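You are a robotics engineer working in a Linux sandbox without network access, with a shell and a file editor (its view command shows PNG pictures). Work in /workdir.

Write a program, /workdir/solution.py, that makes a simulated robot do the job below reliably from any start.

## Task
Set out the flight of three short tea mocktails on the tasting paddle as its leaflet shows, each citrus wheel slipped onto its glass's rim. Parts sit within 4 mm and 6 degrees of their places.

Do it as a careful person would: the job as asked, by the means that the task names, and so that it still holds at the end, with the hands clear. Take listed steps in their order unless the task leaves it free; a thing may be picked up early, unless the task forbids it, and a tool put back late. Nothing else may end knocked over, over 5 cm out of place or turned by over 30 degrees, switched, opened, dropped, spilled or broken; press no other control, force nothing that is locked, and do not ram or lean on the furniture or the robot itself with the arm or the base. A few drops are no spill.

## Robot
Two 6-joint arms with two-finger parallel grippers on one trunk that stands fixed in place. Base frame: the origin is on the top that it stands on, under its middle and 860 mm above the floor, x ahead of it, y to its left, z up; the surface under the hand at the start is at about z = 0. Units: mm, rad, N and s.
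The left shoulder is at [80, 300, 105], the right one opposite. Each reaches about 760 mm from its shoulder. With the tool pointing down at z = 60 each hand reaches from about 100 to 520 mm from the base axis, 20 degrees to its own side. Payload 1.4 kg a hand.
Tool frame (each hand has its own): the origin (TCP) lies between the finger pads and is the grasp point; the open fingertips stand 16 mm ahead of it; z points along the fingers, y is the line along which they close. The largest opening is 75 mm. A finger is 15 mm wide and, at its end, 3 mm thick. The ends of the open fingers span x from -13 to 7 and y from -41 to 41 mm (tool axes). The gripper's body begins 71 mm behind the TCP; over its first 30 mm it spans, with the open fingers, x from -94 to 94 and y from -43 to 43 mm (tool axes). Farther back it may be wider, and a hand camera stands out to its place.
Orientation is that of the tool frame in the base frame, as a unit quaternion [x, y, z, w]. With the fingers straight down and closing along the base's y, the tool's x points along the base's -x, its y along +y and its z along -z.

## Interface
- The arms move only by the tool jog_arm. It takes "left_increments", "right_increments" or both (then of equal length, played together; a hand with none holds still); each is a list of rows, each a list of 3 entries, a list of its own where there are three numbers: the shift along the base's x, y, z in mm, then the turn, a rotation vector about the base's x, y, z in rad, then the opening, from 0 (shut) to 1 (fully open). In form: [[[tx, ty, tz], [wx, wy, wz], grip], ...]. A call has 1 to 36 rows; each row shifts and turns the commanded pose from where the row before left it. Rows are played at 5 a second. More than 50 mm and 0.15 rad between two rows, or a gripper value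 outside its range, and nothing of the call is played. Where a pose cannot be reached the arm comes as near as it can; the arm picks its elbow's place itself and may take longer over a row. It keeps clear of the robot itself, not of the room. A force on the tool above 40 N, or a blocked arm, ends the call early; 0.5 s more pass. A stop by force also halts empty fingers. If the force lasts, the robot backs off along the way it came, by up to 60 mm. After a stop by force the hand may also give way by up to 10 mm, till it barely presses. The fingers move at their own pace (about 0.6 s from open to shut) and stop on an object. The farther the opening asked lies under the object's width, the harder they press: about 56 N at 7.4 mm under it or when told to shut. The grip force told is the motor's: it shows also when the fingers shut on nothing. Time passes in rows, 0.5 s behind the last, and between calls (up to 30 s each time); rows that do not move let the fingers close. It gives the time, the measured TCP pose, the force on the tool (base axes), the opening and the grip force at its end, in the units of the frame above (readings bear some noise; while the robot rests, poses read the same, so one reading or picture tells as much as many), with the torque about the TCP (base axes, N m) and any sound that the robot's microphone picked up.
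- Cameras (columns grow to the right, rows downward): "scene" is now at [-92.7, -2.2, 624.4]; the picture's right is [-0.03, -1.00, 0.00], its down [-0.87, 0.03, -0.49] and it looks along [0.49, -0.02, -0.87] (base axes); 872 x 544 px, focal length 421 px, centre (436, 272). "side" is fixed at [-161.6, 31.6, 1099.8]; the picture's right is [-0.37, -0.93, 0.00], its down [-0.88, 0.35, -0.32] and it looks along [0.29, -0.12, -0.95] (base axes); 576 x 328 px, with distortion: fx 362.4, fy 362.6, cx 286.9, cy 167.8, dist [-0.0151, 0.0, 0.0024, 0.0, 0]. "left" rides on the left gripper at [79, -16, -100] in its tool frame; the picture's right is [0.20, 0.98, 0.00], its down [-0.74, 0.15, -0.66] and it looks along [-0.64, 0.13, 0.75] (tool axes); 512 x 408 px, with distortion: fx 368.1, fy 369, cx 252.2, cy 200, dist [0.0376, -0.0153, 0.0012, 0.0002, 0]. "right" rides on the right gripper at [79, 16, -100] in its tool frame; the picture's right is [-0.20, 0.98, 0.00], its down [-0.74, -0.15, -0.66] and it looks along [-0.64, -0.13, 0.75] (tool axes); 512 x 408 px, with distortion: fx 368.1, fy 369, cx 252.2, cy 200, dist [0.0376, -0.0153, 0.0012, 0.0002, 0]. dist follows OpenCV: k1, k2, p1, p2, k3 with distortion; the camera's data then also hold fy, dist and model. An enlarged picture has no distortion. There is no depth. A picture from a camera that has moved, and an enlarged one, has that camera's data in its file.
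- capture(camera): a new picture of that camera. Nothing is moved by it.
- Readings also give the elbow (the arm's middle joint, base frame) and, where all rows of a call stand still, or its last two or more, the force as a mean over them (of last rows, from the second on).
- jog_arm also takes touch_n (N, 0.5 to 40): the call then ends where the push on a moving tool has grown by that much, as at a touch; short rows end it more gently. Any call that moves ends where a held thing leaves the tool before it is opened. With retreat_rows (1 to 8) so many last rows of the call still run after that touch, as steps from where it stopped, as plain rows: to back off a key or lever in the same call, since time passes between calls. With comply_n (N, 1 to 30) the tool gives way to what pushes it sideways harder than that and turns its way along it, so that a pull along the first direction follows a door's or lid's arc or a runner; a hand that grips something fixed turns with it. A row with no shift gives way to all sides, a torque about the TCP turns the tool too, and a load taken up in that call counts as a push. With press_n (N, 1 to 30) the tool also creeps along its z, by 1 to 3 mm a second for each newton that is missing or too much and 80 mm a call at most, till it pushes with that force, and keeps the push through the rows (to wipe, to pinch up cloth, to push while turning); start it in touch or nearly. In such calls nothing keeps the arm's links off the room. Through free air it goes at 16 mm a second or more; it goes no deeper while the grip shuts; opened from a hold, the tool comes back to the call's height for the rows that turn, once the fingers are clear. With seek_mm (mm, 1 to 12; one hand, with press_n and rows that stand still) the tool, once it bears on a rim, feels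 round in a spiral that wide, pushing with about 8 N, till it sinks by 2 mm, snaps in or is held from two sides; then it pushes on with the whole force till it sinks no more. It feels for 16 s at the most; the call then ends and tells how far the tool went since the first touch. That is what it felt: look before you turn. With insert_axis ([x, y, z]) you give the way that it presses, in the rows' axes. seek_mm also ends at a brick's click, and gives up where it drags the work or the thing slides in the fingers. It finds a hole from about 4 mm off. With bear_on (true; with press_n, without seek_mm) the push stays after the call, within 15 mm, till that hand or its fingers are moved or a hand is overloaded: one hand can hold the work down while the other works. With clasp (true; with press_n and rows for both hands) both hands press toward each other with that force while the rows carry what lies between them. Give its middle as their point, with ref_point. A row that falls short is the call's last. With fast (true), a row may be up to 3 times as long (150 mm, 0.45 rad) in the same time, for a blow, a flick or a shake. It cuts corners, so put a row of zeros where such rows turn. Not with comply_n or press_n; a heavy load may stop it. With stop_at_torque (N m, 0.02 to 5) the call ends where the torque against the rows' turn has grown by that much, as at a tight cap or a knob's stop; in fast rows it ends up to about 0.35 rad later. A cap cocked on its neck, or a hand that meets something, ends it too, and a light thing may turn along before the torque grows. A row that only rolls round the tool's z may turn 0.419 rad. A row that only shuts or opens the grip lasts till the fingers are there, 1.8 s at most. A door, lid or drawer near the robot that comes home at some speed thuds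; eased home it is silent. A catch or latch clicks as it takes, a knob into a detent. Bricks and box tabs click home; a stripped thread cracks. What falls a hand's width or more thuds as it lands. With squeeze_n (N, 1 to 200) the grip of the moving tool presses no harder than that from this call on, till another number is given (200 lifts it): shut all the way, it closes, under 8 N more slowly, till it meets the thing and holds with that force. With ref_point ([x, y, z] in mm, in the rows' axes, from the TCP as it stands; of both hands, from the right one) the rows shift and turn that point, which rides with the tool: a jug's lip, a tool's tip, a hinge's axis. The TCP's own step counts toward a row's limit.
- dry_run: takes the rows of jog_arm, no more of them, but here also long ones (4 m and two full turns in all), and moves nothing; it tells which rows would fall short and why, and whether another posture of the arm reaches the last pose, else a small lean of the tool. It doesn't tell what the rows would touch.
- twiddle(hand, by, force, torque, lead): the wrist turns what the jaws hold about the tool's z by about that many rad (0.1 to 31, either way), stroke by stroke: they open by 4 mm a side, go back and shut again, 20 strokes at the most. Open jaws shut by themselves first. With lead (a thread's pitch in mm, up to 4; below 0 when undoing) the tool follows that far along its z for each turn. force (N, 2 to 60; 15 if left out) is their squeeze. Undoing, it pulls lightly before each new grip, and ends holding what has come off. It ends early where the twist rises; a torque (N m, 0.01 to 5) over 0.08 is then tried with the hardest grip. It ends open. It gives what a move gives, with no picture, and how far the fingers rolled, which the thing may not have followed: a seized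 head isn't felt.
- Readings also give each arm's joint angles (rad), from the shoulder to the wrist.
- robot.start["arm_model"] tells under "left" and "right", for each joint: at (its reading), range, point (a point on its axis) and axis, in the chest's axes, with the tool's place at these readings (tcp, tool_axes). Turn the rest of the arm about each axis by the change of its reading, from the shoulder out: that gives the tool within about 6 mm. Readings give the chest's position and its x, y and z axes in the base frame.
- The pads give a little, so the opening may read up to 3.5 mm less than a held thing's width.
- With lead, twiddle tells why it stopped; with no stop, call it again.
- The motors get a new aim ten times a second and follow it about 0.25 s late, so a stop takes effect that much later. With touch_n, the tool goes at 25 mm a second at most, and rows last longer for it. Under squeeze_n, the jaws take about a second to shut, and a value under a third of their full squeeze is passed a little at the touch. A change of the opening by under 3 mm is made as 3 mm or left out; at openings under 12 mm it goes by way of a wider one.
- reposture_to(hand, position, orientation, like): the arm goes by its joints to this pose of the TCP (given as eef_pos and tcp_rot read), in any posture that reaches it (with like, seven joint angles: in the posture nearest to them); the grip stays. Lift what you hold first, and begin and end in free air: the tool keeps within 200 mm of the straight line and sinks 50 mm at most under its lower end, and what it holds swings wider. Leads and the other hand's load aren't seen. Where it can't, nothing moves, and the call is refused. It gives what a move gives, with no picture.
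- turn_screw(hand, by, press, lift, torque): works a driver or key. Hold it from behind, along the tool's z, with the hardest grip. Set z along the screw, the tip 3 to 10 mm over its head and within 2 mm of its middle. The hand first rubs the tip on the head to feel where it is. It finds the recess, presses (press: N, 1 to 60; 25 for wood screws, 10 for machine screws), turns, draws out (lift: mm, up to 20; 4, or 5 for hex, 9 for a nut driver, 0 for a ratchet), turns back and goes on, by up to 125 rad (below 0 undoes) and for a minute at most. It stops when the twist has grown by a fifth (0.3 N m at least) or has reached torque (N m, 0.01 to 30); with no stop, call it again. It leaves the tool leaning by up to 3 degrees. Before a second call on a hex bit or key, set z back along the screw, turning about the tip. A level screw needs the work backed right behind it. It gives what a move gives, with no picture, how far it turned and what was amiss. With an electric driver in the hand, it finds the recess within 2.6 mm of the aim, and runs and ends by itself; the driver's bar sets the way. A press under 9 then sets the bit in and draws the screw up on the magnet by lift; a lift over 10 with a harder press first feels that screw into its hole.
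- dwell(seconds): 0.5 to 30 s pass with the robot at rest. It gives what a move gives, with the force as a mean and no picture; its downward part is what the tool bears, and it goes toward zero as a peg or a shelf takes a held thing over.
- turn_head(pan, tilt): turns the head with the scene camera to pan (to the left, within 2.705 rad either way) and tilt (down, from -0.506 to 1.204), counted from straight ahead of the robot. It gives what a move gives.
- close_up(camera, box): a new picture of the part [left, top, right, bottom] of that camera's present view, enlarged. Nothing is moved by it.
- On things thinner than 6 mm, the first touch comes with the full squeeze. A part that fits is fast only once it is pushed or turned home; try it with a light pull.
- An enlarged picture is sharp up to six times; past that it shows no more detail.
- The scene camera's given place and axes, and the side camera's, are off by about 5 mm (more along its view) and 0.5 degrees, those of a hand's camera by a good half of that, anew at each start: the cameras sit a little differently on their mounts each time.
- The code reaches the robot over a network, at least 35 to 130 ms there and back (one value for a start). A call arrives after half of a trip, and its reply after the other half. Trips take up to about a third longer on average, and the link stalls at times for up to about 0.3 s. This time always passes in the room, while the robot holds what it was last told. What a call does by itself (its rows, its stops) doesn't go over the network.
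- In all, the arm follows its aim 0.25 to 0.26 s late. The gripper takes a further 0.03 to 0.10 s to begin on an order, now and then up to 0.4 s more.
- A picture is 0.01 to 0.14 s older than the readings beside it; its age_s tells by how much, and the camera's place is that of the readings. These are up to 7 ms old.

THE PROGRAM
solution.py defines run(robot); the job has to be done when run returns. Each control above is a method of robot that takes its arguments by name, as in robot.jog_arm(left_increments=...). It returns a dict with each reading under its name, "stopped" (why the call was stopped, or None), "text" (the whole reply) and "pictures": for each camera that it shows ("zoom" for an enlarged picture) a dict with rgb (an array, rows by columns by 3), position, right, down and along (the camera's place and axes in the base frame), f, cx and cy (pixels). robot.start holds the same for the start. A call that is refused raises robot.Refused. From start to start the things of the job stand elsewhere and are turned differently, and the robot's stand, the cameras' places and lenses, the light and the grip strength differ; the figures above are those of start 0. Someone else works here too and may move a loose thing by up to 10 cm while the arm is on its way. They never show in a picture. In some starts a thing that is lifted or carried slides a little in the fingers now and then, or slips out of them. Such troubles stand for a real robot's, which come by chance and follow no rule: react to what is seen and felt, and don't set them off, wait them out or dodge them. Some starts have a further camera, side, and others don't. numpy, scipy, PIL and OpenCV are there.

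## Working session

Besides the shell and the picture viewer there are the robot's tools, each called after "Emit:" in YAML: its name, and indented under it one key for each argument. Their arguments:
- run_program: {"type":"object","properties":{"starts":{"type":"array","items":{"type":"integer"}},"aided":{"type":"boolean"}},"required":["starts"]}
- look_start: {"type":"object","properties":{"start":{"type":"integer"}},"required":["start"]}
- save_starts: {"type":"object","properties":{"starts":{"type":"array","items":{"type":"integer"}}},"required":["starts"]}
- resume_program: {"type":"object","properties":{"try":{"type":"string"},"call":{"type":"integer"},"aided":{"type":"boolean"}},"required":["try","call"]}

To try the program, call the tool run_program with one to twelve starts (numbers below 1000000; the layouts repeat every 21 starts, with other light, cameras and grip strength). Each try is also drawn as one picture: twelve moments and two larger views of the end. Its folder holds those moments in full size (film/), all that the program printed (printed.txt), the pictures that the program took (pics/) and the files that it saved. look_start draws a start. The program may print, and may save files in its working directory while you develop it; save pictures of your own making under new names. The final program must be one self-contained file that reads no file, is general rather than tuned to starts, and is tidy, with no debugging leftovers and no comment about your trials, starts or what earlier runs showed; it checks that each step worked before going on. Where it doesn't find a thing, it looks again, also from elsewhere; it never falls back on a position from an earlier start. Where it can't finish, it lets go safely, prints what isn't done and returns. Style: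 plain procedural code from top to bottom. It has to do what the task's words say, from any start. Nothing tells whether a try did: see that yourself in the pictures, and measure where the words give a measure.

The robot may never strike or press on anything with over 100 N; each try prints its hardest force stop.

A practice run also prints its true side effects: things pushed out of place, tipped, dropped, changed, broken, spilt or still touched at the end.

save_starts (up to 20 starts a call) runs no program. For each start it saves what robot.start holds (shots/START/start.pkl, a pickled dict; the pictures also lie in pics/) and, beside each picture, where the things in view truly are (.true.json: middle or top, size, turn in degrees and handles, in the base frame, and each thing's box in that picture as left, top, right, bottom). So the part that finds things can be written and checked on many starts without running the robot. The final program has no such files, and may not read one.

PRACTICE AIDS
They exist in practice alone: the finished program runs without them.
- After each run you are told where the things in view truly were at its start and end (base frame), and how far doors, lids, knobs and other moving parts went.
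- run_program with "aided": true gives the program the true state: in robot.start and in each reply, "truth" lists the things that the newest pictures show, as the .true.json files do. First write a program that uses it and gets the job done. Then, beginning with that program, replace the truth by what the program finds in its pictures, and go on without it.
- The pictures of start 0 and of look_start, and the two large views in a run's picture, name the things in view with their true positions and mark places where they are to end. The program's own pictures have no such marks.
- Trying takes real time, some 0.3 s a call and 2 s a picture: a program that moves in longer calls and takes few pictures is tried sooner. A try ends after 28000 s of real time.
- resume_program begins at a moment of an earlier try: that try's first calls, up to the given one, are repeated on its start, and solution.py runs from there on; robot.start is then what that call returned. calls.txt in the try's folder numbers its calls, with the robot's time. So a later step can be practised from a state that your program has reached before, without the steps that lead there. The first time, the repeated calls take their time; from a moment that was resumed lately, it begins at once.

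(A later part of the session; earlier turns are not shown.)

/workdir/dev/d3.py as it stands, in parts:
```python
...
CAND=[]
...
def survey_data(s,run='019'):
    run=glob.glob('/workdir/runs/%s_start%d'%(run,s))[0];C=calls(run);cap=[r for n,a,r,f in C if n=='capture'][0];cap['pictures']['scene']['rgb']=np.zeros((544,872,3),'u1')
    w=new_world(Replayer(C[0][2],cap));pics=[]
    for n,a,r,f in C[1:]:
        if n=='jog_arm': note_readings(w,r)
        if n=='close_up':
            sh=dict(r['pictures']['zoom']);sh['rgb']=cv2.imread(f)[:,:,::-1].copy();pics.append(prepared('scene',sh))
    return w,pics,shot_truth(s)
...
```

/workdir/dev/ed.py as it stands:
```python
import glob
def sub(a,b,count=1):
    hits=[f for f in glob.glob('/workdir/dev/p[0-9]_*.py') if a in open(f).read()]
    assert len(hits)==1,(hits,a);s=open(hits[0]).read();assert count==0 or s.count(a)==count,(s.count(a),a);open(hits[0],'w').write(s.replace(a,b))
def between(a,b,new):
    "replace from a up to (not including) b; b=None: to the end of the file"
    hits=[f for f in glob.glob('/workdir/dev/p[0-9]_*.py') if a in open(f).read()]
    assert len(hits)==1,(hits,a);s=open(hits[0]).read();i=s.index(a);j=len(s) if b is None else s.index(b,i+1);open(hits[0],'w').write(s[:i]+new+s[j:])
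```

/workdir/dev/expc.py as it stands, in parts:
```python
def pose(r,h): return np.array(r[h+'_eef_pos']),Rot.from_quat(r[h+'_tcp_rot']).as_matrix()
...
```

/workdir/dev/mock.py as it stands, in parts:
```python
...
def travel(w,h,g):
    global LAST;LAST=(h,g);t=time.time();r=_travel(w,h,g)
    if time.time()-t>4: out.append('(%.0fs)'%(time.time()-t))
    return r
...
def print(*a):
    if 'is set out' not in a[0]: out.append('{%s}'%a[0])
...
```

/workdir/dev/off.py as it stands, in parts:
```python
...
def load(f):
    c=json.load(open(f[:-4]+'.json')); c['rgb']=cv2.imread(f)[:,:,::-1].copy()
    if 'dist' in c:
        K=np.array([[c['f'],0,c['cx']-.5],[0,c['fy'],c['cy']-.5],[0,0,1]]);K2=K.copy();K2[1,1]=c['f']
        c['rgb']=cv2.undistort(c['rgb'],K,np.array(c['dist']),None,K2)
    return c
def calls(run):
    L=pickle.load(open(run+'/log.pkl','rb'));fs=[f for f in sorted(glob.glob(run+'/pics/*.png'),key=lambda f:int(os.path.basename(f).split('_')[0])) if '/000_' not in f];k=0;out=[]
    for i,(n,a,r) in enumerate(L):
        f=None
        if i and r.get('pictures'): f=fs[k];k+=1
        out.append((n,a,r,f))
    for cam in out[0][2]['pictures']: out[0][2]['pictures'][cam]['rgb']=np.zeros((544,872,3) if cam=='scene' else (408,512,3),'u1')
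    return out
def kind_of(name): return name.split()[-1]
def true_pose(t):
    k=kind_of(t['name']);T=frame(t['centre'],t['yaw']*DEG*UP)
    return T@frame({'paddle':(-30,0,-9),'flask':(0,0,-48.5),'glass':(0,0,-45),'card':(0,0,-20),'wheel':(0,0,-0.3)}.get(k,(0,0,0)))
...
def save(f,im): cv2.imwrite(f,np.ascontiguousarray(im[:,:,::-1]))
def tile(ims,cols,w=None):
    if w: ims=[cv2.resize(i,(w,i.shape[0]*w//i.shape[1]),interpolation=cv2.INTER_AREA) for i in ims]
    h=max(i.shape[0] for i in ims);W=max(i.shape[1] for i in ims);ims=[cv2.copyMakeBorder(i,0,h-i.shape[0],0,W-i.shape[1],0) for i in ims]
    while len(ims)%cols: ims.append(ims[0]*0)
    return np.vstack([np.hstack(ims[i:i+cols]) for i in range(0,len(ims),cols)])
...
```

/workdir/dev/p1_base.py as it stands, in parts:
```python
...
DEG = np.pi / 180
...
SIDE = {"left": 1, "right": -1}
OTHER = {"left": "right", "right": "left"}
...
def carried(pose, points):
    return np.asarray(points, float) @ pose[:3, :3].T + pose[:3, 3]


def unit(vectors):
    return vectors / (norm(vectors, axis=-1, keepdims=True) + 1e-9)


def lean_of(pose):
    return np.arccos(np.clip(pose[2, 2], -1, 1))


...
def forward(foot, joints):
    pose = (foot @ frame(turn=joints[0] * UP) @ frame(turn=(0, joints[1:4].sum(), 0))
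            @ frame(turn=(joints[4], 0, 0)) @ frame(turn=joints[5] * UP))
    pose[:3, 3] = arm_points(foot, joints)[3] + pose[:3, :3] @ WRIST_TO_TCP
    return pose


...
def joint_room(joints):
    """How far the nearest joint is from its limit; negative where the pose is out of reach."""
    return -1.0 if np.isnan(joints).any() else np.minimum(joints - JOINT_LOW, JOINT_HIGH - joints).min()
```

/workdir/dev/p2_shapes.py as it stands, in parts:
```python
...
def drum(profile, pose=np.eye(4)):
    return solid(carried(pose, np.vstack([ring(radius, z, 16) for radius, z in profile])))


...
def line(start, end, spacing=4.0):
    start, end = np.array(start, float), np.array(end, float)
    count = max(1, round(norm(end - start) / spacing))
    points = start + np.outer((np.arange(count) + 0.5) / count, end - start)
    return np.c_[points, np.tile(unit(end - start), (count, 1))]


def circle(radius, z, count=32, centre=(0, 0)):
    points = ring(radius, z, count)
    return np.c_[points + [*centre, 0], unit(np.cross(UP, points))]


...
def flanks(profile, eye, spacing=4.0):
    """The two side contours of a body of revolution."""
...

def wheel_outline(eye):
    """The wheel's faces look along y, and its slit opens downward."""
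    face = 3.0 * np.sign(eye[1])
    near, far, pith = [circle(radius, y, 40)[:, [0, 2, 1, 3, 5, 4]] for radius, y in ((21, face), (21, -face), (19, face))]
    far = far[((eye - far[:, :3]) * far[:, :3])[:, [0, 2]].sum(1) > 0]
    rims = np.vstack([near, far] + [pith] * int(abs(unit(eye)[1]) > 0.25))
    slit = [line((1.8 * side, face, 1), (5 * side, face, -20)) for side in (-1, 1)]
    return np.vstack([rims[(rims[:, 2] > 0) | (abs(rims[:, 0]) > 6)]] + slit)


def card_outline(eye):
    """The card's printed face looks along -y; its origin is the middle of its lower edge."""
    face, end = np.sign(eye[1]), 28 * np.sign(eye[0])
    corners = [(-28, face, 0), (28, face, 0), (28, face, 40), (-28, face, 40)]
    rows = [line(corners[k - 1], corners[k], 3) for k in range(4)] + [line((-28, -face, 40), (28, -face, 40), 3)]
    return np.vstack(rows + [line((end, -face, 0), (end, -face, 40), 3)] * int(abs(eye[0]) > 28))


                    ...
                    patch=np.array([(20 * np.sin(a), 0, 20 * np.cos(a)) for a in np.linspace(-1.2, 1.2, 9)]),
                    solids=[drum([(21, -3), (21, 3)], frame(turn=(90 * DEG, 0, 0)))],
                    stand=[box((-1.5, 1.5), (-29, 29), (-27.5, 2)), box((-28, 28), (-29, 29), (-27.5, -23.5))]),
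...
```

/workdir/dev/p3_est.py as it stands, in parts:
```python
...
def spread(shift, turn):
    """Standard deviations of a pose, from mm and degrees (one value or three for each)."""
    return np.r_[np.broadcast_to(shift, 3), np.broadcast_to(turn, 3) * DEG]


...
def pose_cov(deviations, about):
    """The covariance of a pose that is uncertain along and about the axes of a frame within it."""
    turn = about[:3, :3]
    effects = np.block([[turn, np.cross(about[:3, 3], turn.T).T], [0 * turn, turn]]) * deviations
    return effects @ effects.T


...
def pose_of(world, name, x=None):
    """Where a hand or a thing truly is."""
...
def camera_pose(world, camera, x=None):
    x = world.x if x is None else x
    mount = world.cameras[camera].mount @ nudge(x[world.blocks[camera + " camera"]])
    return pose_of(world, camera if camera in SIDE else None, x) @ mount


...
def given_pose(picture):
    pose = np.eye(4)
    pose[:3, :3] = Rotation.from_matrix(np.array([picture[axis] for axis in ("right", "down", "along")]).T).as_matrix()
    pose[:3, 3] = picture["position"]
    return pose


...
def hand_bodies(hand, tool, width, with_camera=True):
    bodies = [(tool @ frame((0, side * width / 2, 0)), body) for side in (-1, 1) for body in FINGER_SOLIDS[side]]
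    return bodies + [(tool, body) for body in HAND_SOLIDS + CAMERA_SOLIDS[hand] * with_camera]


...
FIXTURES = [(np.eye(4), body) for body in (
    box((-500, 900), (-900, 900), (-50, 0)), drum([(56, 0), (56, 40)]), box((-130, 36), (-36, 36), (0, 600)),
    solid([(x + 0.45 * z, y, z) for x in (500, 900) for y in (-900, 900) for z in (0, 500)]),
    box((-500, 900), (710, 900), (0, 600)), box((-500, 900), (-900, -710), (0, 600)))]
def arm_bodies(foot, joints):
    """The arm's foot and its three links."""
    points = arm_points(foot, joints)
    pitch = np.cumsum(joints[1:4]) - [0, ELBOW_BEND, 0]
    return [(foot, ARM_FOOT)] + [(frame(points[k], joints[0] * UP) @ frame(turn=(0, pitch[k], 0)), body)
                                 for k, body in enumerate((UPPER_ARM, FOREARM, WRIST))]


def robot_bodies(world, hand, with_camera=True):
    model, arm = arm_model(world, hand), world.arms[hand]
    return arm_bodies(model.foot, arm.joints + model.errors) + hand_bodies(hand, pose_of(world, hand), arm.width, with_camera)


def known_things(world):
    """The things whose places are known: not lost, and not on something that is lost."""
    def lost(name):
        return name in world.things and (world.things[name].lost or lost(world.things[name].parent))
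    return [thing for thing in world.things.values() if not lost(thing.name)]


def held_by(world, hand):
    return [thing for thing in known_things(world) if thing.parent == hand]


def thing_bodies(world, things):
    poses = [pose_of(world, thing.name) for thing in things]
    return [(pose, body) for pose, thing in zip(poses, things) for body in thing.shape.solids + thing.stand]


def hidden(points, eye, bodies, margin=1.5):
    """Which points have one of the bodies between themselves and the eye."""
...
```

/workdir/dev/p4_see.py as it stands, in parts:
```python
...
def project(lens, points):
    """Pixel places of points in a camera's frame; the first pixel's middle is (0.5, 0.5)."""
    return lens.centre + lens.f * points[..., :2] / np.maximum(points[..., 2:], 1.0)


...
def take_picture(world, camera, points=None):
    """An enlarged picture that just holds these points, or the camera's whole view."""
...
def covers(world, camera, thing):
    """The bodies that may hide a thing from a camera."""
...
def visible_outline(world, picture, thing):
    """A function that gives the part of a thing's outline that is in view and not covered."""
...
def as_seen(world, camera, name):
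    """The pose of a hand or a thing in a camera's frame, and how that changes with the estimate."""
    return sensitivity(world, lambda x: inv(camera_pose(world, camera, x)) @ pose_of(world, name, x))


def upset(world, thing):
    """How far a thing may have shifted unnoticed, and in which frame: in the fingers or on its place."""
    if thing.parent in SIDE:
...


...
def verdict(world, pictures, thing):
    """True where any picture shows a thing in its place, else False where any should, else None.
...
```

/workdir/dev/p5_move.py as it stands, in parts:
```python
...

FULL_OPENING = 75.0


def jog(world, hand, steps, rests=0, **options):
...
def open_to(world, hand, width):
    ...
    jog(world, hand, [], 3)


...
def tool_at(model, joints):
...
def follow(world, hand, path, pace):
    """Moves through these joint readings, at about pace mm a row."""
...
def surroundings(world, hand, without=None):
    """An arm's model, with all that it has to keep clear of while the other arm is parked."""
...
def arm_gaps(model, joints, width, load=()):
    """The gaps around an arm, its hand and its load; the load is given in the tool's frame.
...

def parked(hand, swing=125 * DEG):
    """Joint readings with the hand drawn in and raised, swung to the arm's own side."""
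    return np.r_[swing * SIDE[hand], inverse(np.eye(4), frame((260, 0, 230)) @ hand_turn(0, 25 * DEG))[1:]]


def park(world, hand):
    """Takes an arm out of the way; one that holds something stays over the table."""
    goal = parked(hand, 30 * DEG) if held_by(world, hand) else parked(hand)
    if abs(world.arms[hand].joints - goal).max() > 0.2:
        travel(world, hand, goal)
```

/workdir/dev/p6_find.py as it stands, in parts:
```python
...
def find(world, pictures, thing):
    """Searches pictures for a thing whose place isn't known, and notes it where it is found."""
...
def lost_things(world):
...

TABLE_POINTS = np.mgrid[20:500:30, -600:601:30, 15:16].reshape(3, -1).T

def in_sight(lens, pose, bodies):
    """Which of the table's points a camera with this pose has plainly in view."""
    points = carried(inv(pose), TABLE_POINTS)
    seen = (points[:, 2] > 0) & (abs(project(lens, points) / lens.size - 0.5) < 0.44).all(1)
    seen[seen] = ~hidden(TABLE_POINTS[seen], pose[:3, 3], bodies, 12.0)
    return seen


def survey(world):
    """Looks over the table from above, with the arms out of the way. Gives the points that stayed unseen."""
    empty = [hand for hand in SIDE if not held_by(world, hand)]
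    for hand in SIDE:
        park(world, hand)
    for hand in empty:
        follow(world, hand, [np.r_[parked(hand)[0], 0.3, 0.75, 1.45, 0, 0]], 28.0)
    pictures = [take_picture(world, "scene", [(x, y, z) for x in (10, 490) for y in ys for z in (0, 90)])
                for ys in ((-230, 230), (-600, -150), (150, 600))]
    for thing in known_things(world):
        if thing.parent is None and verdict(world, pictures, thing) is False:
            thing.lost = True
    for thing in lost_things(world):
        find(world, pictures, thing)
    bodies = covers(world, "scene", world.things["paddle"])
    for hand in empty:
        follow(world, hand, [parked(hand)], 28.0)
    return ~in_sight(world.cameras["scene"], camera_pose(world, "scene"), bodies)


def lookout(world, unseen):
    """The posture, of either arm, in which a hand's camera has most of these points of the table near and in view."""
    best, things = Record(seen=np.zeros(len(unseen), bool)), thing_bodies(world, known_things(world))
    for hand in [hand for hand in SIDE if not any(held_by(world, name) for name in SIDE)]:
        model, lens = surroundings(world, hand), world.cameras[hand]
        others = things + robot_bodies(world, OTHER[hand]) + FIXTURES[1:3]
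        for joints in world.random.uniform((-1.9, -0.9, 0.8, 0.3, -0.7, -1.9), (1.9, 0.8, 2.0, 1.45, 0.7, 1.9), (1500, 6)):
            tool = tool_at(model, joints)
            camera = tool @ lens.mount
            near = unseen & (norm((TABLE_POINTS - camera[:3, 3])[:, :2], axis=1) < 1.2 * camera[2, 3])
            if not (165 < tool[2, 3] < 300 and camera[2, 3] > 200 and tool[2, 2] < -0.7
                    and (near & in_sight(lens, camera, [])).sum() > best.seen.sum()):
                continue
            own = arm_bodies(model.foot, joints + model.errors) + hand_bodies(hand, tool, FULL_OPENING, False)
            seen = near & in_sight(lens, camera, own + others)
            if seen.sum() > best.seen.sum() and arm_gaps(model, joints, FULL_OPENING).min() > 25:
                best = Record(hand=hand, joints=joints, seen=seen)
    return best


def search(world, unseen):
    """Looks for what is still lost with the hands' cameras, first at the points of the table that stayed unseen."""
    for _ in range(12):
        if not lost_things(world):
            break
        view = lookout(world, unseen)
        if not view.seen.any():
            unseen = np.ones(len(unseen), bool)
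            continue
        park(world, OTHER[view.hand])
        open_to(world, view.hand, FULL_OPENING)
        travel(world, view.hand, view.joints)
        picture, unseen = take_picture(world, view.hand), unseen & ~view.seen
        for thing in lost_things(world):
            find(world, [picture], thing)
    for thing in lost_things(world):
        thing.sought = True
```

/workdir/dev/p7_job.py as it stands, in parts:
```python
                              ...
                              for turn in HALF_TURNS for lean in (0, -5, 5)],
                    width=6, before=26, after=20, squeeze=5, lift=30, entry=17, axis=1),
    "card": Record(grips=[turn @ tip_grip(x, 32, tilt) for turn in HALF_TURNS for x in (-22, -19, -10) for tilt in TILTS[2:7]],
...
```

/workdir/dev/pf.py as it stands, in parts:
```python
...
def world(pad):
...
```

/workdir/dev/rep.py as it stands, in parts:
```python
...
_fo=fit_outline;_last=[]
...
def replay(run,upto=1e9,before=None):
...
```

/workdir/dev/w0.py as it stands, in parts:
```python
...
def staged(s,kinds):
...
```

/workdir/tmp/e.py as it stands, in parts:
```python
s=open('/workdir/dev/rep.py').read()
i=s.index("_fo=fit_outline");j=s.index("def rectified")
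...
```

View /workdir/tmp/a.png

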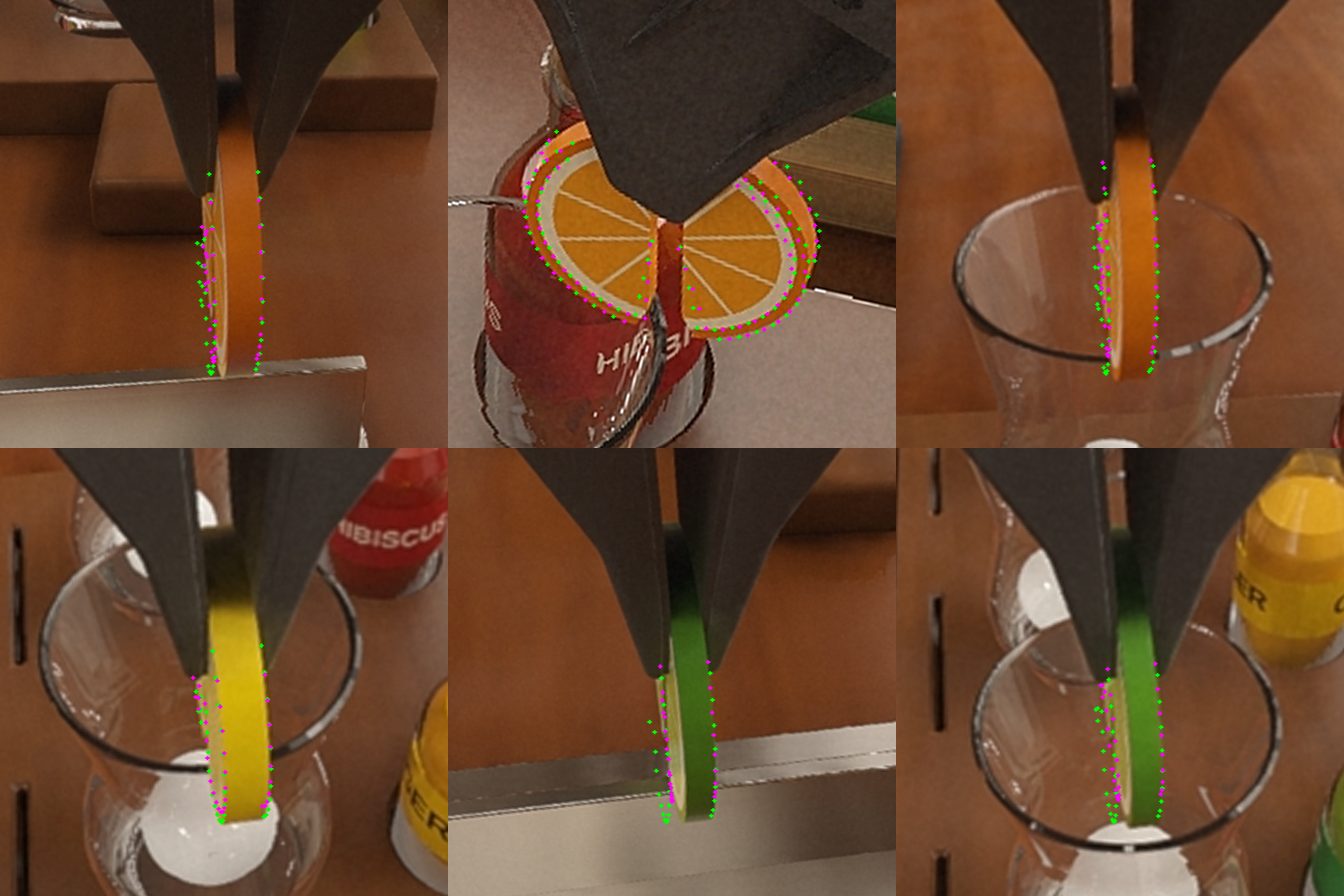

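```bash
cd /workdir; export OMP_NUM_THREADS=1 OPENBLAS_NUM_THREADS=1; python3 - <<'EOF'
import json
for t in json.load(open('/workdir/shots/0/pics/000_scene.true.json'))['things']: print(t)
EOF
cat > tmp/t.py <<'EOF'
exec(open('/workdir/dev/rep.py').read())
ims=[]
def onface(pic,rel,s=11,h=25):
    eye=inv(rel)[:3,3];X,Z=np.meshgrid(np.arange(-h,h,1/s)+.5/s,np.arange(h,-h,-1/s)-.5/s)
    im=cv2.remap(pic.rgb,(project(pic,carried(rel,np.dstack([X,0*X+2.5*np.sign(eye[1]),Z])))-.5).astype('f4'),None,cv2.INTER_CUBIC)
    for k in range(-20,21,5):
        for j in range(-20,21,5): cv2.circle(im,(int((k+h)*s),int((j+h)*s)),1,(0,255,255),-1)
    return im
for e in replay('015_start0',860):
    if e.thing.kind=='wheel' and e.ok and e.call>620 and e.call in (663,673,745,756,815,827,857,783):
        eye=inv(e.rel)[:3,3];im=onface(e.pic,e.rel);cv2.putText(im,'%d %s'%(e.call,unit(eye)),(3,15),0,.6,(255,255,255),2);ims.append(im)
save('tmp/a.png',tile(ims[:6],3))
EOF
timeout 580 python3 tmp/t.py
```

```text
{'name': 'tasting paddle', 'centre': [332.0, -9.0, 9.0], 'size': [370.0, 156.0, 18.0], 'yaw': -92.0, 'tilt': 0, 'foot_top_z': [0.0, 18.0], 'box': [320, 190, 541, 270]}
{'name': 'small tulip glass', 'centre': [400.0, 229.0, 45.0], 'size': [58.0, 58.0, 90.0], 'yaw': -12.0, 'tilt': 0, 'foot_top_z': [0.0, 90.0], 'box': [268, 158, 314, 213]}
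{'name': 'ice ball', 'centre': [319.0, 243.0, 15.0], 'size': [30.0, 30.0, 30.0], 'yaw': 102.0, 'tilt': 0, 'foot_top_z': [0.0, 30.0], 'box': [275, 229, 294, 247]}
{'name': 'orange wheel', 'centre': [335.0, -280.0, 27.0], 'size': [42.0, 6.0, 41.0], 'yaw': -88.0, 'tilt': 0, 'foot_top_z': [7.0, 48.0], 'box': [578, 206, 604, 224]}
{'name': 'red mocktail flask', 'centre': [66.0, -104.0, 49.0], 'size': [38.0, 38.0, 97.0], 'yaw': 22.0, 'tilt': 0, 'foot_top_z': [0.0, 97.0], 'box': [492, 353, 525, 393]}
{'name': 'red name card', 'centre': [460.0, 15.0, 26.0], 'size': [56.0, 2.0, 40.0], 'yaw': -90.0, 'tilt': 0, 'foot_top_z': [6.0, 46.0], 'box': [401, 158, 433, 172]}
{'name': 'small tulip glass', 'centre': [317.0, 351.0, 45.0], 'size': [58.0, 58.0, 90.0], 'yaw': -83.0, 'tilt': 0, 'foot_top_z': [0.0, 90.0], 'box': [179, 200, 236, 256]}
{'name': 'ice ball', 'centre': [382.0, 454.0, 15.0], 'size': [30.0, 30.0, 30.0], 'yaw': -25.0, 'tilt': 0, 'foot_top_z': [0.0, 30.0], 'box': [159, 204, 180, 221]}
{'name': 'lemon wheel', 'centre': [219.0, -285.0, 27.0], 'size': [42.0, 6.0, 41.0], 'yaw': -88.0, 'tilt': 0, 'foot_top_z': [7.0, 48.0], 'box': [595, 266, 624, 282]}
{'name': 'yellow mocktail flask', 'centre': [268.0, -449.0, 49.0], 'size': [38.0, 38.0, 97.0], 'yaw': 3.0, 'tilt': 0, 'foot_top_z': [0.0, 97.0]}
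{'name': 'yellow name card', 'centre': [459.0, -61.0, 26.0], 'size': [56.0, 2.0, 40.0], 'yaw': -90.0, 'tilt': 0, 'foot_top_z': [6.0, 46.0], 'box': [443, 157, 474, 171]}
{'name': 'small tulip glass', 'centre': [398.0, 318.0, 45.0], 'size': [58.0, 58.0, 90.0], 'yaw': -80.0, 'tilt': 0, 'foot_top_z': [0.0, 90.0], 'box': [212, 160, 263, 216]}
{'name': 'ice ball', 'centre': [107.0, 103.0, 15.0], 'size': [30.0, 30.0, 30.0], 'yaw': 100.0, 'tilt': 0, 'foot_top_z': [0.0, 30.0], 'box': [352, 345, 373, 366]}
{'name': 'lime wheel', 'centre': [277.0, -283.0, 27.0], 'size': [42.0, 6.0, 41.0], 'yaw': -88.0, 'tilt': 0, 'foot_top_z': [7.0, 48.0], 'box': [586, 235, 613, 252]}
{'name': 'green mocktail flask', 'centre': [446.0, -297.0, 49.0], 'size': [38.0, 38.0, 97.0], 'yaw': 177.0, 'tilt': 0, 'foot_top_z': [0.0, 97.0], 'box': [572, 134, 604, 184]}
{'name': 'green name card', 'centre': [460.0, 91.0, 26.0], 'size': [56.0, 2.0, 40.0], 'yaw': -90.0, 'tilt': 0, 'foot_top_z': [6.0, 46.0], 'box': [359, 159, 392, 173]}
```

View /workdir/tmp/a.png

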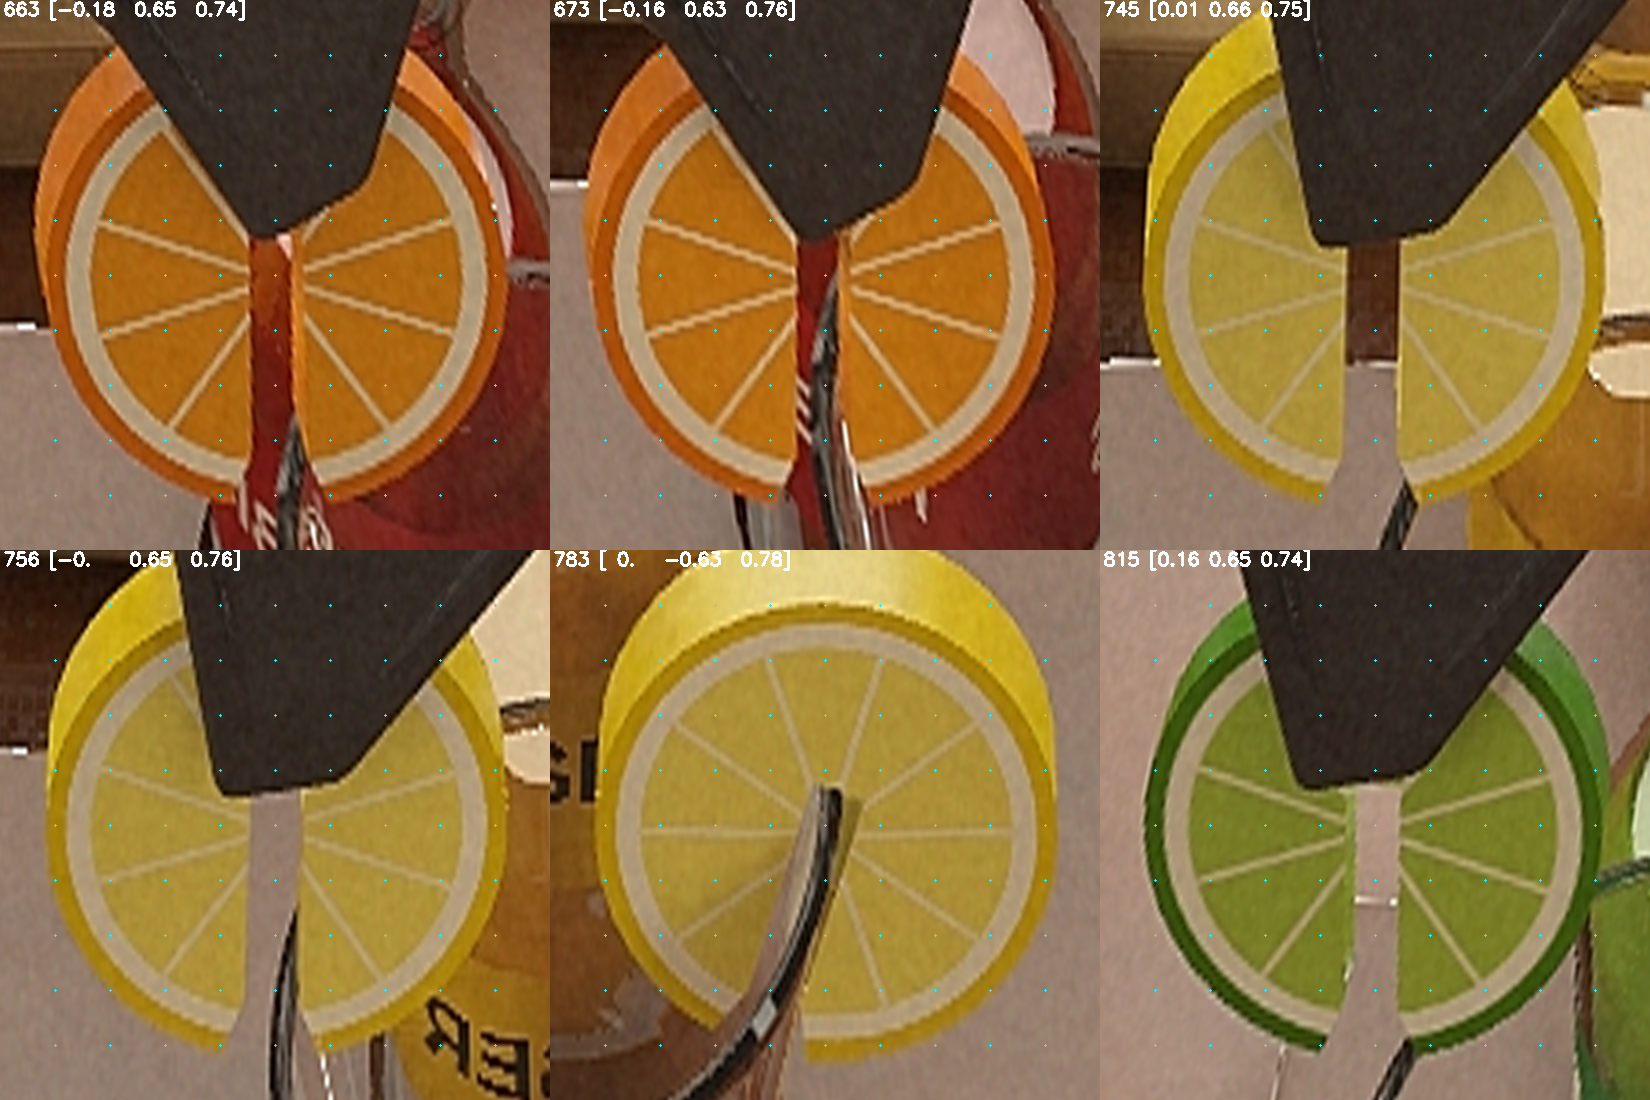

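```bash
cd /workdir; export OMP_NUM_THREADS=1 OPENBLAS_NUM_THREADS=1
cat > tmp/edit5.py <<'EOF'
from ed import *
between('def wheel_outline(eye):','def card_outline','''def wheel_outline(eye):
    """The wheel's faces look along y, and its slit opens downward."""
    face, open_view = 2.5 * np.sign(eye[1]), abs(unit(eye)[1]) > 0.25
    near, far, *pith = [circle(radius, y, 40)[:, [0, 2, 1, 3, 5, 4]]
                        for radius, y in ((21, face), (21, -face), (19, face), (16.8, face))]
    far = far[((eye - far[:, :3]) * far[:, :3])[:, [0, 2]].sum(1) > 0]
    rind = flanks([(21, -2.5), (21, 2.5)], eye[[0, 2, 1]], 1.7)[:, [0, 2, 1, 3, 5, 4]]
    rims = np.vstack([near, far, rind] + pith * int(open_view))
    slit = [line((2.4 * side, face, 3), (2.4 * side, face, -16), 2) for side in (-1, 1)]
    spokes = [line(*[(r * np.sin(a), face, r * np.cos(a)) for r in (7, 16)]) for a in np.arange(-144, 145, 36) * DEG]
    return np.vstack([rims[(rims[:, 2] > 0) | (abs(rims[:, 0]) > 4.5)]] + (slit + spokes) * int(open_view))


''')
sub('solids=[drum([(21, -3), (21, 3)], frame','solids=[drum([(21, -2.5), (21, 2.5)], frame')
sub('width=6, before=26','width=5, before=26')
EOF
PYTHONPATH=dev python3 tmp/edit5.py
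cat > tmp/t.py <<'EOF'
exec(open('/workdir/dev/rep.py').read())
WIDE={}
def before(w,pic,th):
    if th.kind=='wheel' and th.parent is not None:
        rel,sl=as_seen(w,pic.camera,th.name);f=_fo(w,pic,visible_outline(w,pic,th),.2,rel,sl@w.cov@sl.T+pose_cov(*upset(w,th)));WIDE[pic.call]=(rel,f)
for e in replay('015_start0',860,before):
    if e.thing.kind=='wheel' and e.fit and e.call>600:
        rel,f=WIDE.get(e.call,(0,0));print(e.call,e.pic.camera[0],e.thing.parent,'%.2f/%d'%(e.fit.support,e.fit.count),e.err,'tilt %.0f/%s'%(lean_of(e.pose)/DEG,e.truth and e.truth['tilt']),'| %.2f %s'%(f.support,f.change/spread(1,1)) if f else '')
EOF
cat > tmp/t2.py <<'EOF'
__name__='x';exec(open('/workdir/dev/d3.py').read())
for s in range(12):
    w,pics,T=survey_data(s);out=[]
    for th in lost_things(w):
        kind=th.kind
        if kind not in('paddle','flask','wheel'): continue
        CAND.clear();find(w,pics[:3] if kind=='wheel' else pics[1:2] if kind=='paddle' else pics[:2],th)
        if kind!='wheel': continue
        tt=[t for t in T if kind_of(t['name'])==kind and t['name'].startswith(th.colour)]
        D=lambda P:min(norm(P[:2,3]-true_pose(t)[:2,3]) for t in tt)
        fs=max([c[0] for c in CAND if D(c[1])>25]+[0])
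        if th.lost: out.append('%s LOST/%.2f %s'%(kind[0],fs,[round(c[0],2) for c in CAND]));continue
        P=pose_of(w,th.name);ts=max(c[0] for c in CAND if norm(c[1][:2,3]-th.pose[:2,3])<1)
        out.append('%s%.0f:%.0f/%.0f'%(kind[0],D(P),100*ts,100*fs))
    print(s,' '.join(out),flush=True)
EOF
(timeout 580 python3 tmp/t.py > tmp/m1.txt 2>&1 & timeout 580 python3 tmp/t2.py > tmp/m2.txt 2>&1; wait); cat tmp/m1.txt tmp/m2.txt
```

```text
632 r None 0.53/27 [ 0.05 -0.53 -0.3 ] tilt 0/0 
634 r None 0.44/57 [-0.03 -0.25 -0.3 ] tilt 0/0 
642 r None 0.52/55 [-0.09 -0.04 -0.3 ] tilt 0/0 
659 r right 0.51/37 [-0.56  0.52 -1.63] tilt 0/0 | 0.57 [ 4.04 -0.31  1.36 -0.68 -4.26 -0.16]
662 r right 0.47/36 [ 0.59  3.34 -1.52] tilt 1/2 | 0.34 [ 1.6  -0.21 -0.73 -0.6  -1.45  1.  ]
663 s right 0.48/127 [ 0.35 -0.05  0.66] tilt 2/1 | 0.53 [-2.36 -0.13  1.8  -0.4   0.33  1.21]
672 r right 0.45/37 [-0.06  0.74  0.95] tilt 1/1 | 0.44 [ 0.54 -0.05 -0.49 -0.05 -0.45  0.03]
673 s right 0.46/127 [-0.04 -0.37  0.06] tilt 1/0 | 0.59 [-0.05 -0.1  -0.06 -0.38  2.82  1.26]
679 r right 0.43/37 [0.09 0.84 0.35] tilt 0/0 | 0.40 [ 0.45 -0.06 -0.51  0.09 -0.37 -0.02]
680 s right 0.48/126 [-0.03  0.46  0.53] tilt 0/0 | 0.55 [-0.39  0.02 -0.17  0.06 -2.78  0.99]
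700 r right 0.46/36 [-0.48  0.05  1.27] tilt 2/6 | 0.43 [ 0.37 -0.31  0.98 -0.32 -0.31 -1.58]
701 s right 0.46/124 [-0.5   0.29  1.01] tilt 3/6 | 0.52 [ 0.25 -0.05 -0.44 -0.28 -1.41  1.44]
711 r glass 3 0.43/62 [-0.06 -1.68  1.48] tilt 0/6 | 0.43 [-2.26 -0.03 -1.38 -0.62 -0.08  1.91]
712 s glass 3 0.47/168 [ 0.18 -0.47  0.96] tilt 1/6 | 0.53 [-1.46  0.61 -0.93  0.6   3.14  1.32]
715 r None 0.43/41 [ 0.85 -1.01 -0.3 ] tilt 0/0 
717 r None 0.40/59 [ 0.82 -0.92 -0.3 ] tilt 0/0 
725 r None 0.40/58 [ 0.68 -0.69 -0.3 ] tilt 0/0 
742 r right 0.49/33 [ 0.44  1.71 -1.05] tilt 1/1 | 0.55 [-2.22  0.33  6.06  0.96  0.69 -0.21]
744 r right 0.41/31 [ 0.22  2.06 -0.87] tilt 1/1 | 0.40 [-2.9   0.13  3.06  0.14  2.23  1.04]
745 s right 0.50/125 [-0.09  0.    0.43] tilt 2/1 | 0.52 [-2.13  0.07  1.04 -0.03  2.5   0.1 ]
755 r right 0.48/33 [-0.29  0.41  0.21] tilt 3/2 | 0.55 [-2.75  0.2   4.48  0.5   2.93 -0.36]
756 s right 0.50/124 [-0.27  0.55  0.12] tilt 3/2 | 0.52 [ 0.24 -0.12 -0.12 -0.37  0.73  0.15]
771 r right 0.55/33 [0.11 0.47 0.  ] tilt 3/1 | 0.59 [-0.78 -0.14  1.28  0.16  1.81 -0.64]
772 s right 0.53/123 [-0.76 -0.33  0.21] tilt 3/1 | 0.54 [ 0.28 -0.15  0.32 -0.32  0.87 -0.24]
782 r glass 1 0.41/63 [-0.8  -0.74  2.04] tilt 1/18 | 0.47 [-1.16  0.77 -2.12 -0.56 -0.39  0.32]
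783 s glass 1 0.42/174 [-0.67  0.36  0.53] tilt 1/18 | 0.44 [-1.12 -0.71 -0.55  0.78  2.14 -0.35]
786 r None 0.34/58 [ 0.46 -0.28 -0.3 ] tilt 0/0 
788 r None 0.43/59 [ 0.59 -0.14 -0.3 ] tilt 0/0 
796 r None 0.40/58 [ 0.53  0.01 -0.3 ] tilt 0/0 
812 r right 0.47/31 [ 1.39 -0.08 -1.14] tilt 1/1 | 0.50 [-0.13 -0.39  2.02 -0.28 -0.68  0.61]
814 r right 0.45/31 [ 0.03  1.31 -0.4 ] tilt 1/1 | 0.47 [-0.21 -0.06  0.26 -0.08  0.72 -0.1 ]
815 s right 0.52/126 [-0.03  0.64  0.54] tilt 0/1 | 0.51 [-0.78 -0.11  0.73 -0.07 -0.95 -0.84]
826 r right 0.45/33 [0.9  0.05 0.21] tilt 1/1 | 0.43 [-0.18  0.01 -0.05  0.02 -0.14  0.03]
827 s right 0.49/126 [0.9  0.03 0.17] tilt 1/1 | 0.51 [-0.04 -0.06 -0.14 -0.08  1.67 -0.13]
845 r right 0.39/30 [ 0.41 -0.57  1.32] tilt 1/6 | 0.52 [ 2.07 -0.22 -0.44 -0.86 -2.24 -4.35]
846 s right 0.53/124 [ 0.49 -0.22  0.72] tilt 2/6 | 0.56 [ 0.35  0.03 -0.52  0.15 -2.71 -0.21]
856 r glass 2 0.38/63 [-0.3  -1.23  1.82] tilt 0/7 | 0.40 [-1.44 -0.96 -0.8   0.13  0.16 -1.22]
857 s glass 2 0.40/170 [-0.05 -0.42  1.38] tilt 2/7 | 0.56 [-1.01  0.62 -0.92 -0.84  3.67  1.69]
0 w4:52/32 w2:58/28 w2:67/35
1 w3:46/30 w3:48/34 w4:55/44
2 w13:53/34 w13:48/0 w16:66/42
3 w1:63/0 w0:68/28 w1:71/33
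4 w7:72/45 w9:73/0 w9:68/45
5 w6:60/32 w6:52/0 w6:63/37
6 w8:51/38 w8:60/0 w8:60/40
7 w9:61/33 w9:61/25 w9:72/42
8 w4:53/35 w4:60/33 w5:60/36
9 w9:56/33 w10:58/27 w11:61/36
10 w4:50/34 w4:56/0 w4:60/38
11 w8:49/29 w8:52/0 w8:51/38
```

```bash
cd /workdir; export OMP_NUM_THREADS=1 OPENBLAS_NUM_THREADS=1; cat > tmp/t.py <<'EOF'
exec(open('/workdir/dev/w0.py').read())
w=staged(6,())
for h in SIDE: park(w,h)
w.cameras['scene'].mount=given_pose(calls(glob.glob('/workdir/runs/019_start6')[0])[6][2]['pictures']['scene'])
unseen=survey(w)
def show(u): 
    print('\n'.join(''.join('#' if v else '.' for v in row[::-1]) for row in u.reshape(16,41)[::-1]))
show(unseen)
for k in range(7):
    t0=time.time();v=lookout(w,unseen)
    if not v.seen.any(): print('none');break
    park(w,OTHER[v.hand]);open_to(w,v.hand,75);travel(w,v.hand,v.joints);unseen&=~v.seen
    print(v.hand,v.joints,pose_of(w,v.hand)[:3,3],v.seen.sum(),unseen.sum(),'%.1fs'%(time.time()-t0),out,unseen[np.argmin(norm(TABLE_POINTS-(92,415,15),axis=1))])
show(unseen)
EOF
timeout 580 python3 tmp/t.py
```

```text
Traceback (most recent call last):
  File "/workdir/tmp/t.py", line 4, in <module>
    w.cameras['scene'].mount=given_pose(calls(glob.glob('/workdir/runs/019_start6')[0])[6][2]['pictures']['scene'])
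                                        ~~~~~~~~~~~~~~~~~~~~~~~~~~~~~~~~~~~~~~~~~~~~~~~~~~~~~~~~~~~~~~~~~^^^^^^^^^
KeyError: 'scene'
```

```bash
cd /workdir; export OMP_NUM_THREADS=1 OPENBLAS_NUM_THREADS=1; sed -i "s/\[6\]\[2\]\['pictures'\]/[-10][2]['pictures']/" tmp/t.py; timeout 580 python3 tmp/t.py
```

```text
...........#......##.#####.......##......
..........###...................###......
....##.....###................#.##.......
....###..#.###...............####.#......
.....###.##..................##..##......
.....##......................##.##.......
.............................#####.......
.............................##.#........
.............................##..........
#..........................##...........#
###.................#.....###.........###
##########.........###....##...##########
###########........###........###########
############........#........############
############..##.............############
############..##.............############
right [-1.44 -0.54  1.85  1.32 -0.1   1.76] [ 148.67 -516.29  250.41] 23 179 1.3s [] True
left [ 0.78 -0.27  1.72  1.43 -0.18 -1.3 ] [237.22 457.65 206.92] 18 161 1.5s [] True
right [-1.4  -0.51  1.99  1.38  0.07  0.87] [ 112.21 -464.28  178.15] 11 150 1.4s [] True
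left [ 1.41 -0.73  1.96  1.39  0.26 -1.69] [171.44 453.87 248.65] 17 133 1.3s [] True
right [ 0.04 -0.47  1.82  1.37  0.35 -1.37] [ 268.91 -391.02  250.77] 11 122 1.6s [] True
left [ 0.61  0.4   1.26  1.44  0.56 -1.31] [433.05 407.27 191.25] 6 116 2.1s [] True
left [ 1.41 -0.57  1.98  1.43  0.   -1.03] [123.99 449.51 188.27] 5 111 1.6s [] True
...........#......##.#####...............
...........##...................#........
...........###..................#........
......#....###...............####........
.....###.##..................##..........
.....##......................##.#........
.............................####........
.............................##.#........
.............................##..........
...........................##...........#
....................#.....###............
.......#.#.........###....##...###.......
......#####........###........####.##....
......#.####........#........#######.....
........####..##.............#####.......
.....#..####..##.............#####.......
```

```bash
cd /workdir; export OMP_NUM_THREADS=1 OPENBLAS_NUM_THREADS=1; cat > tmp/edit6.py <<'EOF'
from ed import *
sub('TABLE_POINTS = np.mgrid[20:500:30, -600:601:30, 15:16]','TABLE_POINTS = np.mgrid[35:490:30, -570:571:30, 15:16]')
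between('def survey(world):','def search(world','''def survey(world):
    """Looks over the table from above with the arms swung back and, while anything is lost, swung forward.

    Gives the points of the table that stayed unseen.
    """
    unseen, empty = np.ones(len(TABLE_POINTS), bool), [hand for hand in SIDE if not held_by(world, hand)]
    for swing in (PARK_SWING, 0.0):
        for hand in SIDE:
            park(world, hand, swing)
        for hand in empty:
            follow(world, hand, [np.r_[swing * SIDE[hand], 0.3, 0.75, 1.45, 0, 0]], 28.0)
        pictures = [take_picture(world, "scene", [(x, y, z) for x in (10, 490) for y in ys for z in (0, 90)])
                    for ys in ((-230, 230), (-600, -150), (150, 600))]
        for thing in known_things(world) if swing else []:
            if thing.parent is None and verdict(world, pictures, thing) is False:
                thing.lost = True
        for thing in lost_things(world):
            find(world, pictures, thing)
        unseen &= ~in_sight(world.cameras["scene"], camera_pose(world, "scene"), covers(world, "scene", world.things["paddle"]))
        for hand in empty:
            follow(world, hand, [parked(hand, swing)], 28.0)
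        if not lost_things(world):
            break
    return unseen


def lookout(world, hand, unseen):
    """The joint readings at which a hand's camera has most of these points of the table near and in view."""
    model, lens, best = surroundings(world, hand), world.cameras[hand], Record(hand=hand, seen=unseen & False)
    others = thing_bodies(world, known_things(world)) + robot_bodies(world, OTHER[hand]) + FIXTURES[1:3]
    for attempt in range(5000):
        if attempt > 3000 and best.seen.any():
            joints = world.random.normal(best.joints, world.random.uniform(0.02, 0.2))
        else:
            joints = world.random.uniform((-2.3, -0.9, 0.8, 0.5, -0.9, -2.0), (2.3, 0.8, 2.1, 1.5, 0.9, 2.0))
        tool = tool_at(model, joints)
        camera = tool @ lens.mount
        if joint_room(joints) < 0.04 or not (165 < tool[2, 3] < 330 and camera[2, 3] > 200 and tool[2, 2] < -0.6):
            continue
        seen = unseen & (norm((TABLE_POINTS - camera[:3, 3])[:, :2], axis=1) < 1.3 * camera[2, 3]) & in_sight(lens, camera, [])
        if seen.sum() > best.seen.sum():
            own = arm_bodies(model.foot, joints + model.errors) + hand_bodies(hand, tool, FULL_OPENING, False)
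            seen &= in_sight(lens, camera, own)
        if seen.sum() > best.seen.sum():
            seen &= in_sight(lens, camera, others)
        if seen.sum() > best.seen.sum() and arm_gaps(model, joints, FULL_OPENING).min() > 25:
            best.joints, best.seen = joints, seen
    return best


''')
sub('''        if not lost_things(world):
            break
        view = lookout(world, unseen)
''','''        if not lost_things(world) or any(held_by(world, hand) for hand in SIDE):
            break
        view = max([lookout(world, hand, unseen) for hand in SIDE], key=lambda view: view.seen.sum())
''')
sub('''    seen[seen] = ~hidden(TABLE_POINTS[seen], pose[:3, 3], bodies, 12.0)''','''    seen[seen] = ~hidden(TABLE_POINTS[seen], pose[:3, 3], bodies, 6.0)''')
sub('def parked(hand, swing=125 * DEG):','def parked(hand, swing=PARK_SWING):')
sub('FULL_OPENING = 75.0\n','FULL_OPENING = 75.0\nPARK_SWING = 125 * DEG\n')
between('def park(world, hand):',None,'''def park(world, hand, swing=PARK_SWING):
    """Takes an arm out of the way; one that holds something stays over the table."""
    goal = parked(hand, 30 * DEG if held_by(world, hand) else swing)
    if abs(world.arms[hand].joints - goal).max() > 0.2:
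        travel(world, hand, goal)


''')
EOF
PYTHONPATH=dev python3 tmp/edit6.py
sed -i "s/^unseen=survey(w)/w.things['tray'].lost=True;unseen=survey(w)/; s/v=lookout(w,unseen)/v=max([lookout(w,h,unseen) for h in SIDE],key=lambda v:v.seen.sum())/; s/reshape(16,41)/reshape(16,39)/" tmp/t.py; timeout 580 python3 tmp/t.py
```

```text
Traceback (most recent call last):
  File "/workdir/tmp/t.py", line 5, in <module>
    w.things['tray'].lost=True;unseen=survey(w)
    ~~~~~~~~^^^^^^^^
KeyError: 'tray'
```

```bash
cd /workdir; export OMP_NUM_THREADS=1 OPENBLAS_NUM_THREADS=1; sed -i "s/w.things\['tray'\].lost=True;//" tmp/t.py; timeout 580 python3 tmp/t.py
```

```text
.................##.#####..............
..........#.....................##.....
..........##...................##......
...##.....###................####......
...###..#..#................##.#.#.....
....##.......................#..##.....
............................##.##......
.............................#.#.......
............................##.........
.......................................
..........................##...........
#..................##....##............
#....####..........##.........####....#
#....######........##.......######....#
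##....#####.................#####....##
##.....####..##.............####.....##
right [ 0.04 -0.24  1.86  1.49  0.1  -0.83] [ 243.36 -340.32  171.56] 16 92 23.9s [] True
left [ 0.68 -0.68  2.25  1.49 -0.55  1.96] [ 84.39 477.55 178.19] 13 79 6.0s [] True
right [-1.39 -0.42  1.87  1.47 -0.07  1.59] [ 151.41 -487.02  203.33] 15 64 16.4s [] True
left [ 0.88  0.31  1.49  1.26  0.64 -1.87] [404.38 509.01 178.79] 6 58 24.7s [] True
right [ 1.45 -0.68  1.95  1.31  0.26 -0.85] [ 155.47 -145.01  233.69] 3 55 33.3s [] True
left [ 0.85 -0.12  1.76  1.47 -0.04 -1.73] [253.71 463.38 167.53] 3 52 17.3s [] True
left [-1.2   0.41  1.25  0.84  0.54 -1.96] [ 131.4  -214.46  241.52] 1 51 27.8s [] True
.................##.#####..............
.......................................
...........#...................#.......
..........###.................##.......
.....#..#..#................#..#.......
....##.................................
............................#..#.......
...............................#.......
............................#..........
.......................................
.......................................
.........................##............
...................##..................
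.....#..###........#........###........
........###.................###........
........###..##.............###........
```

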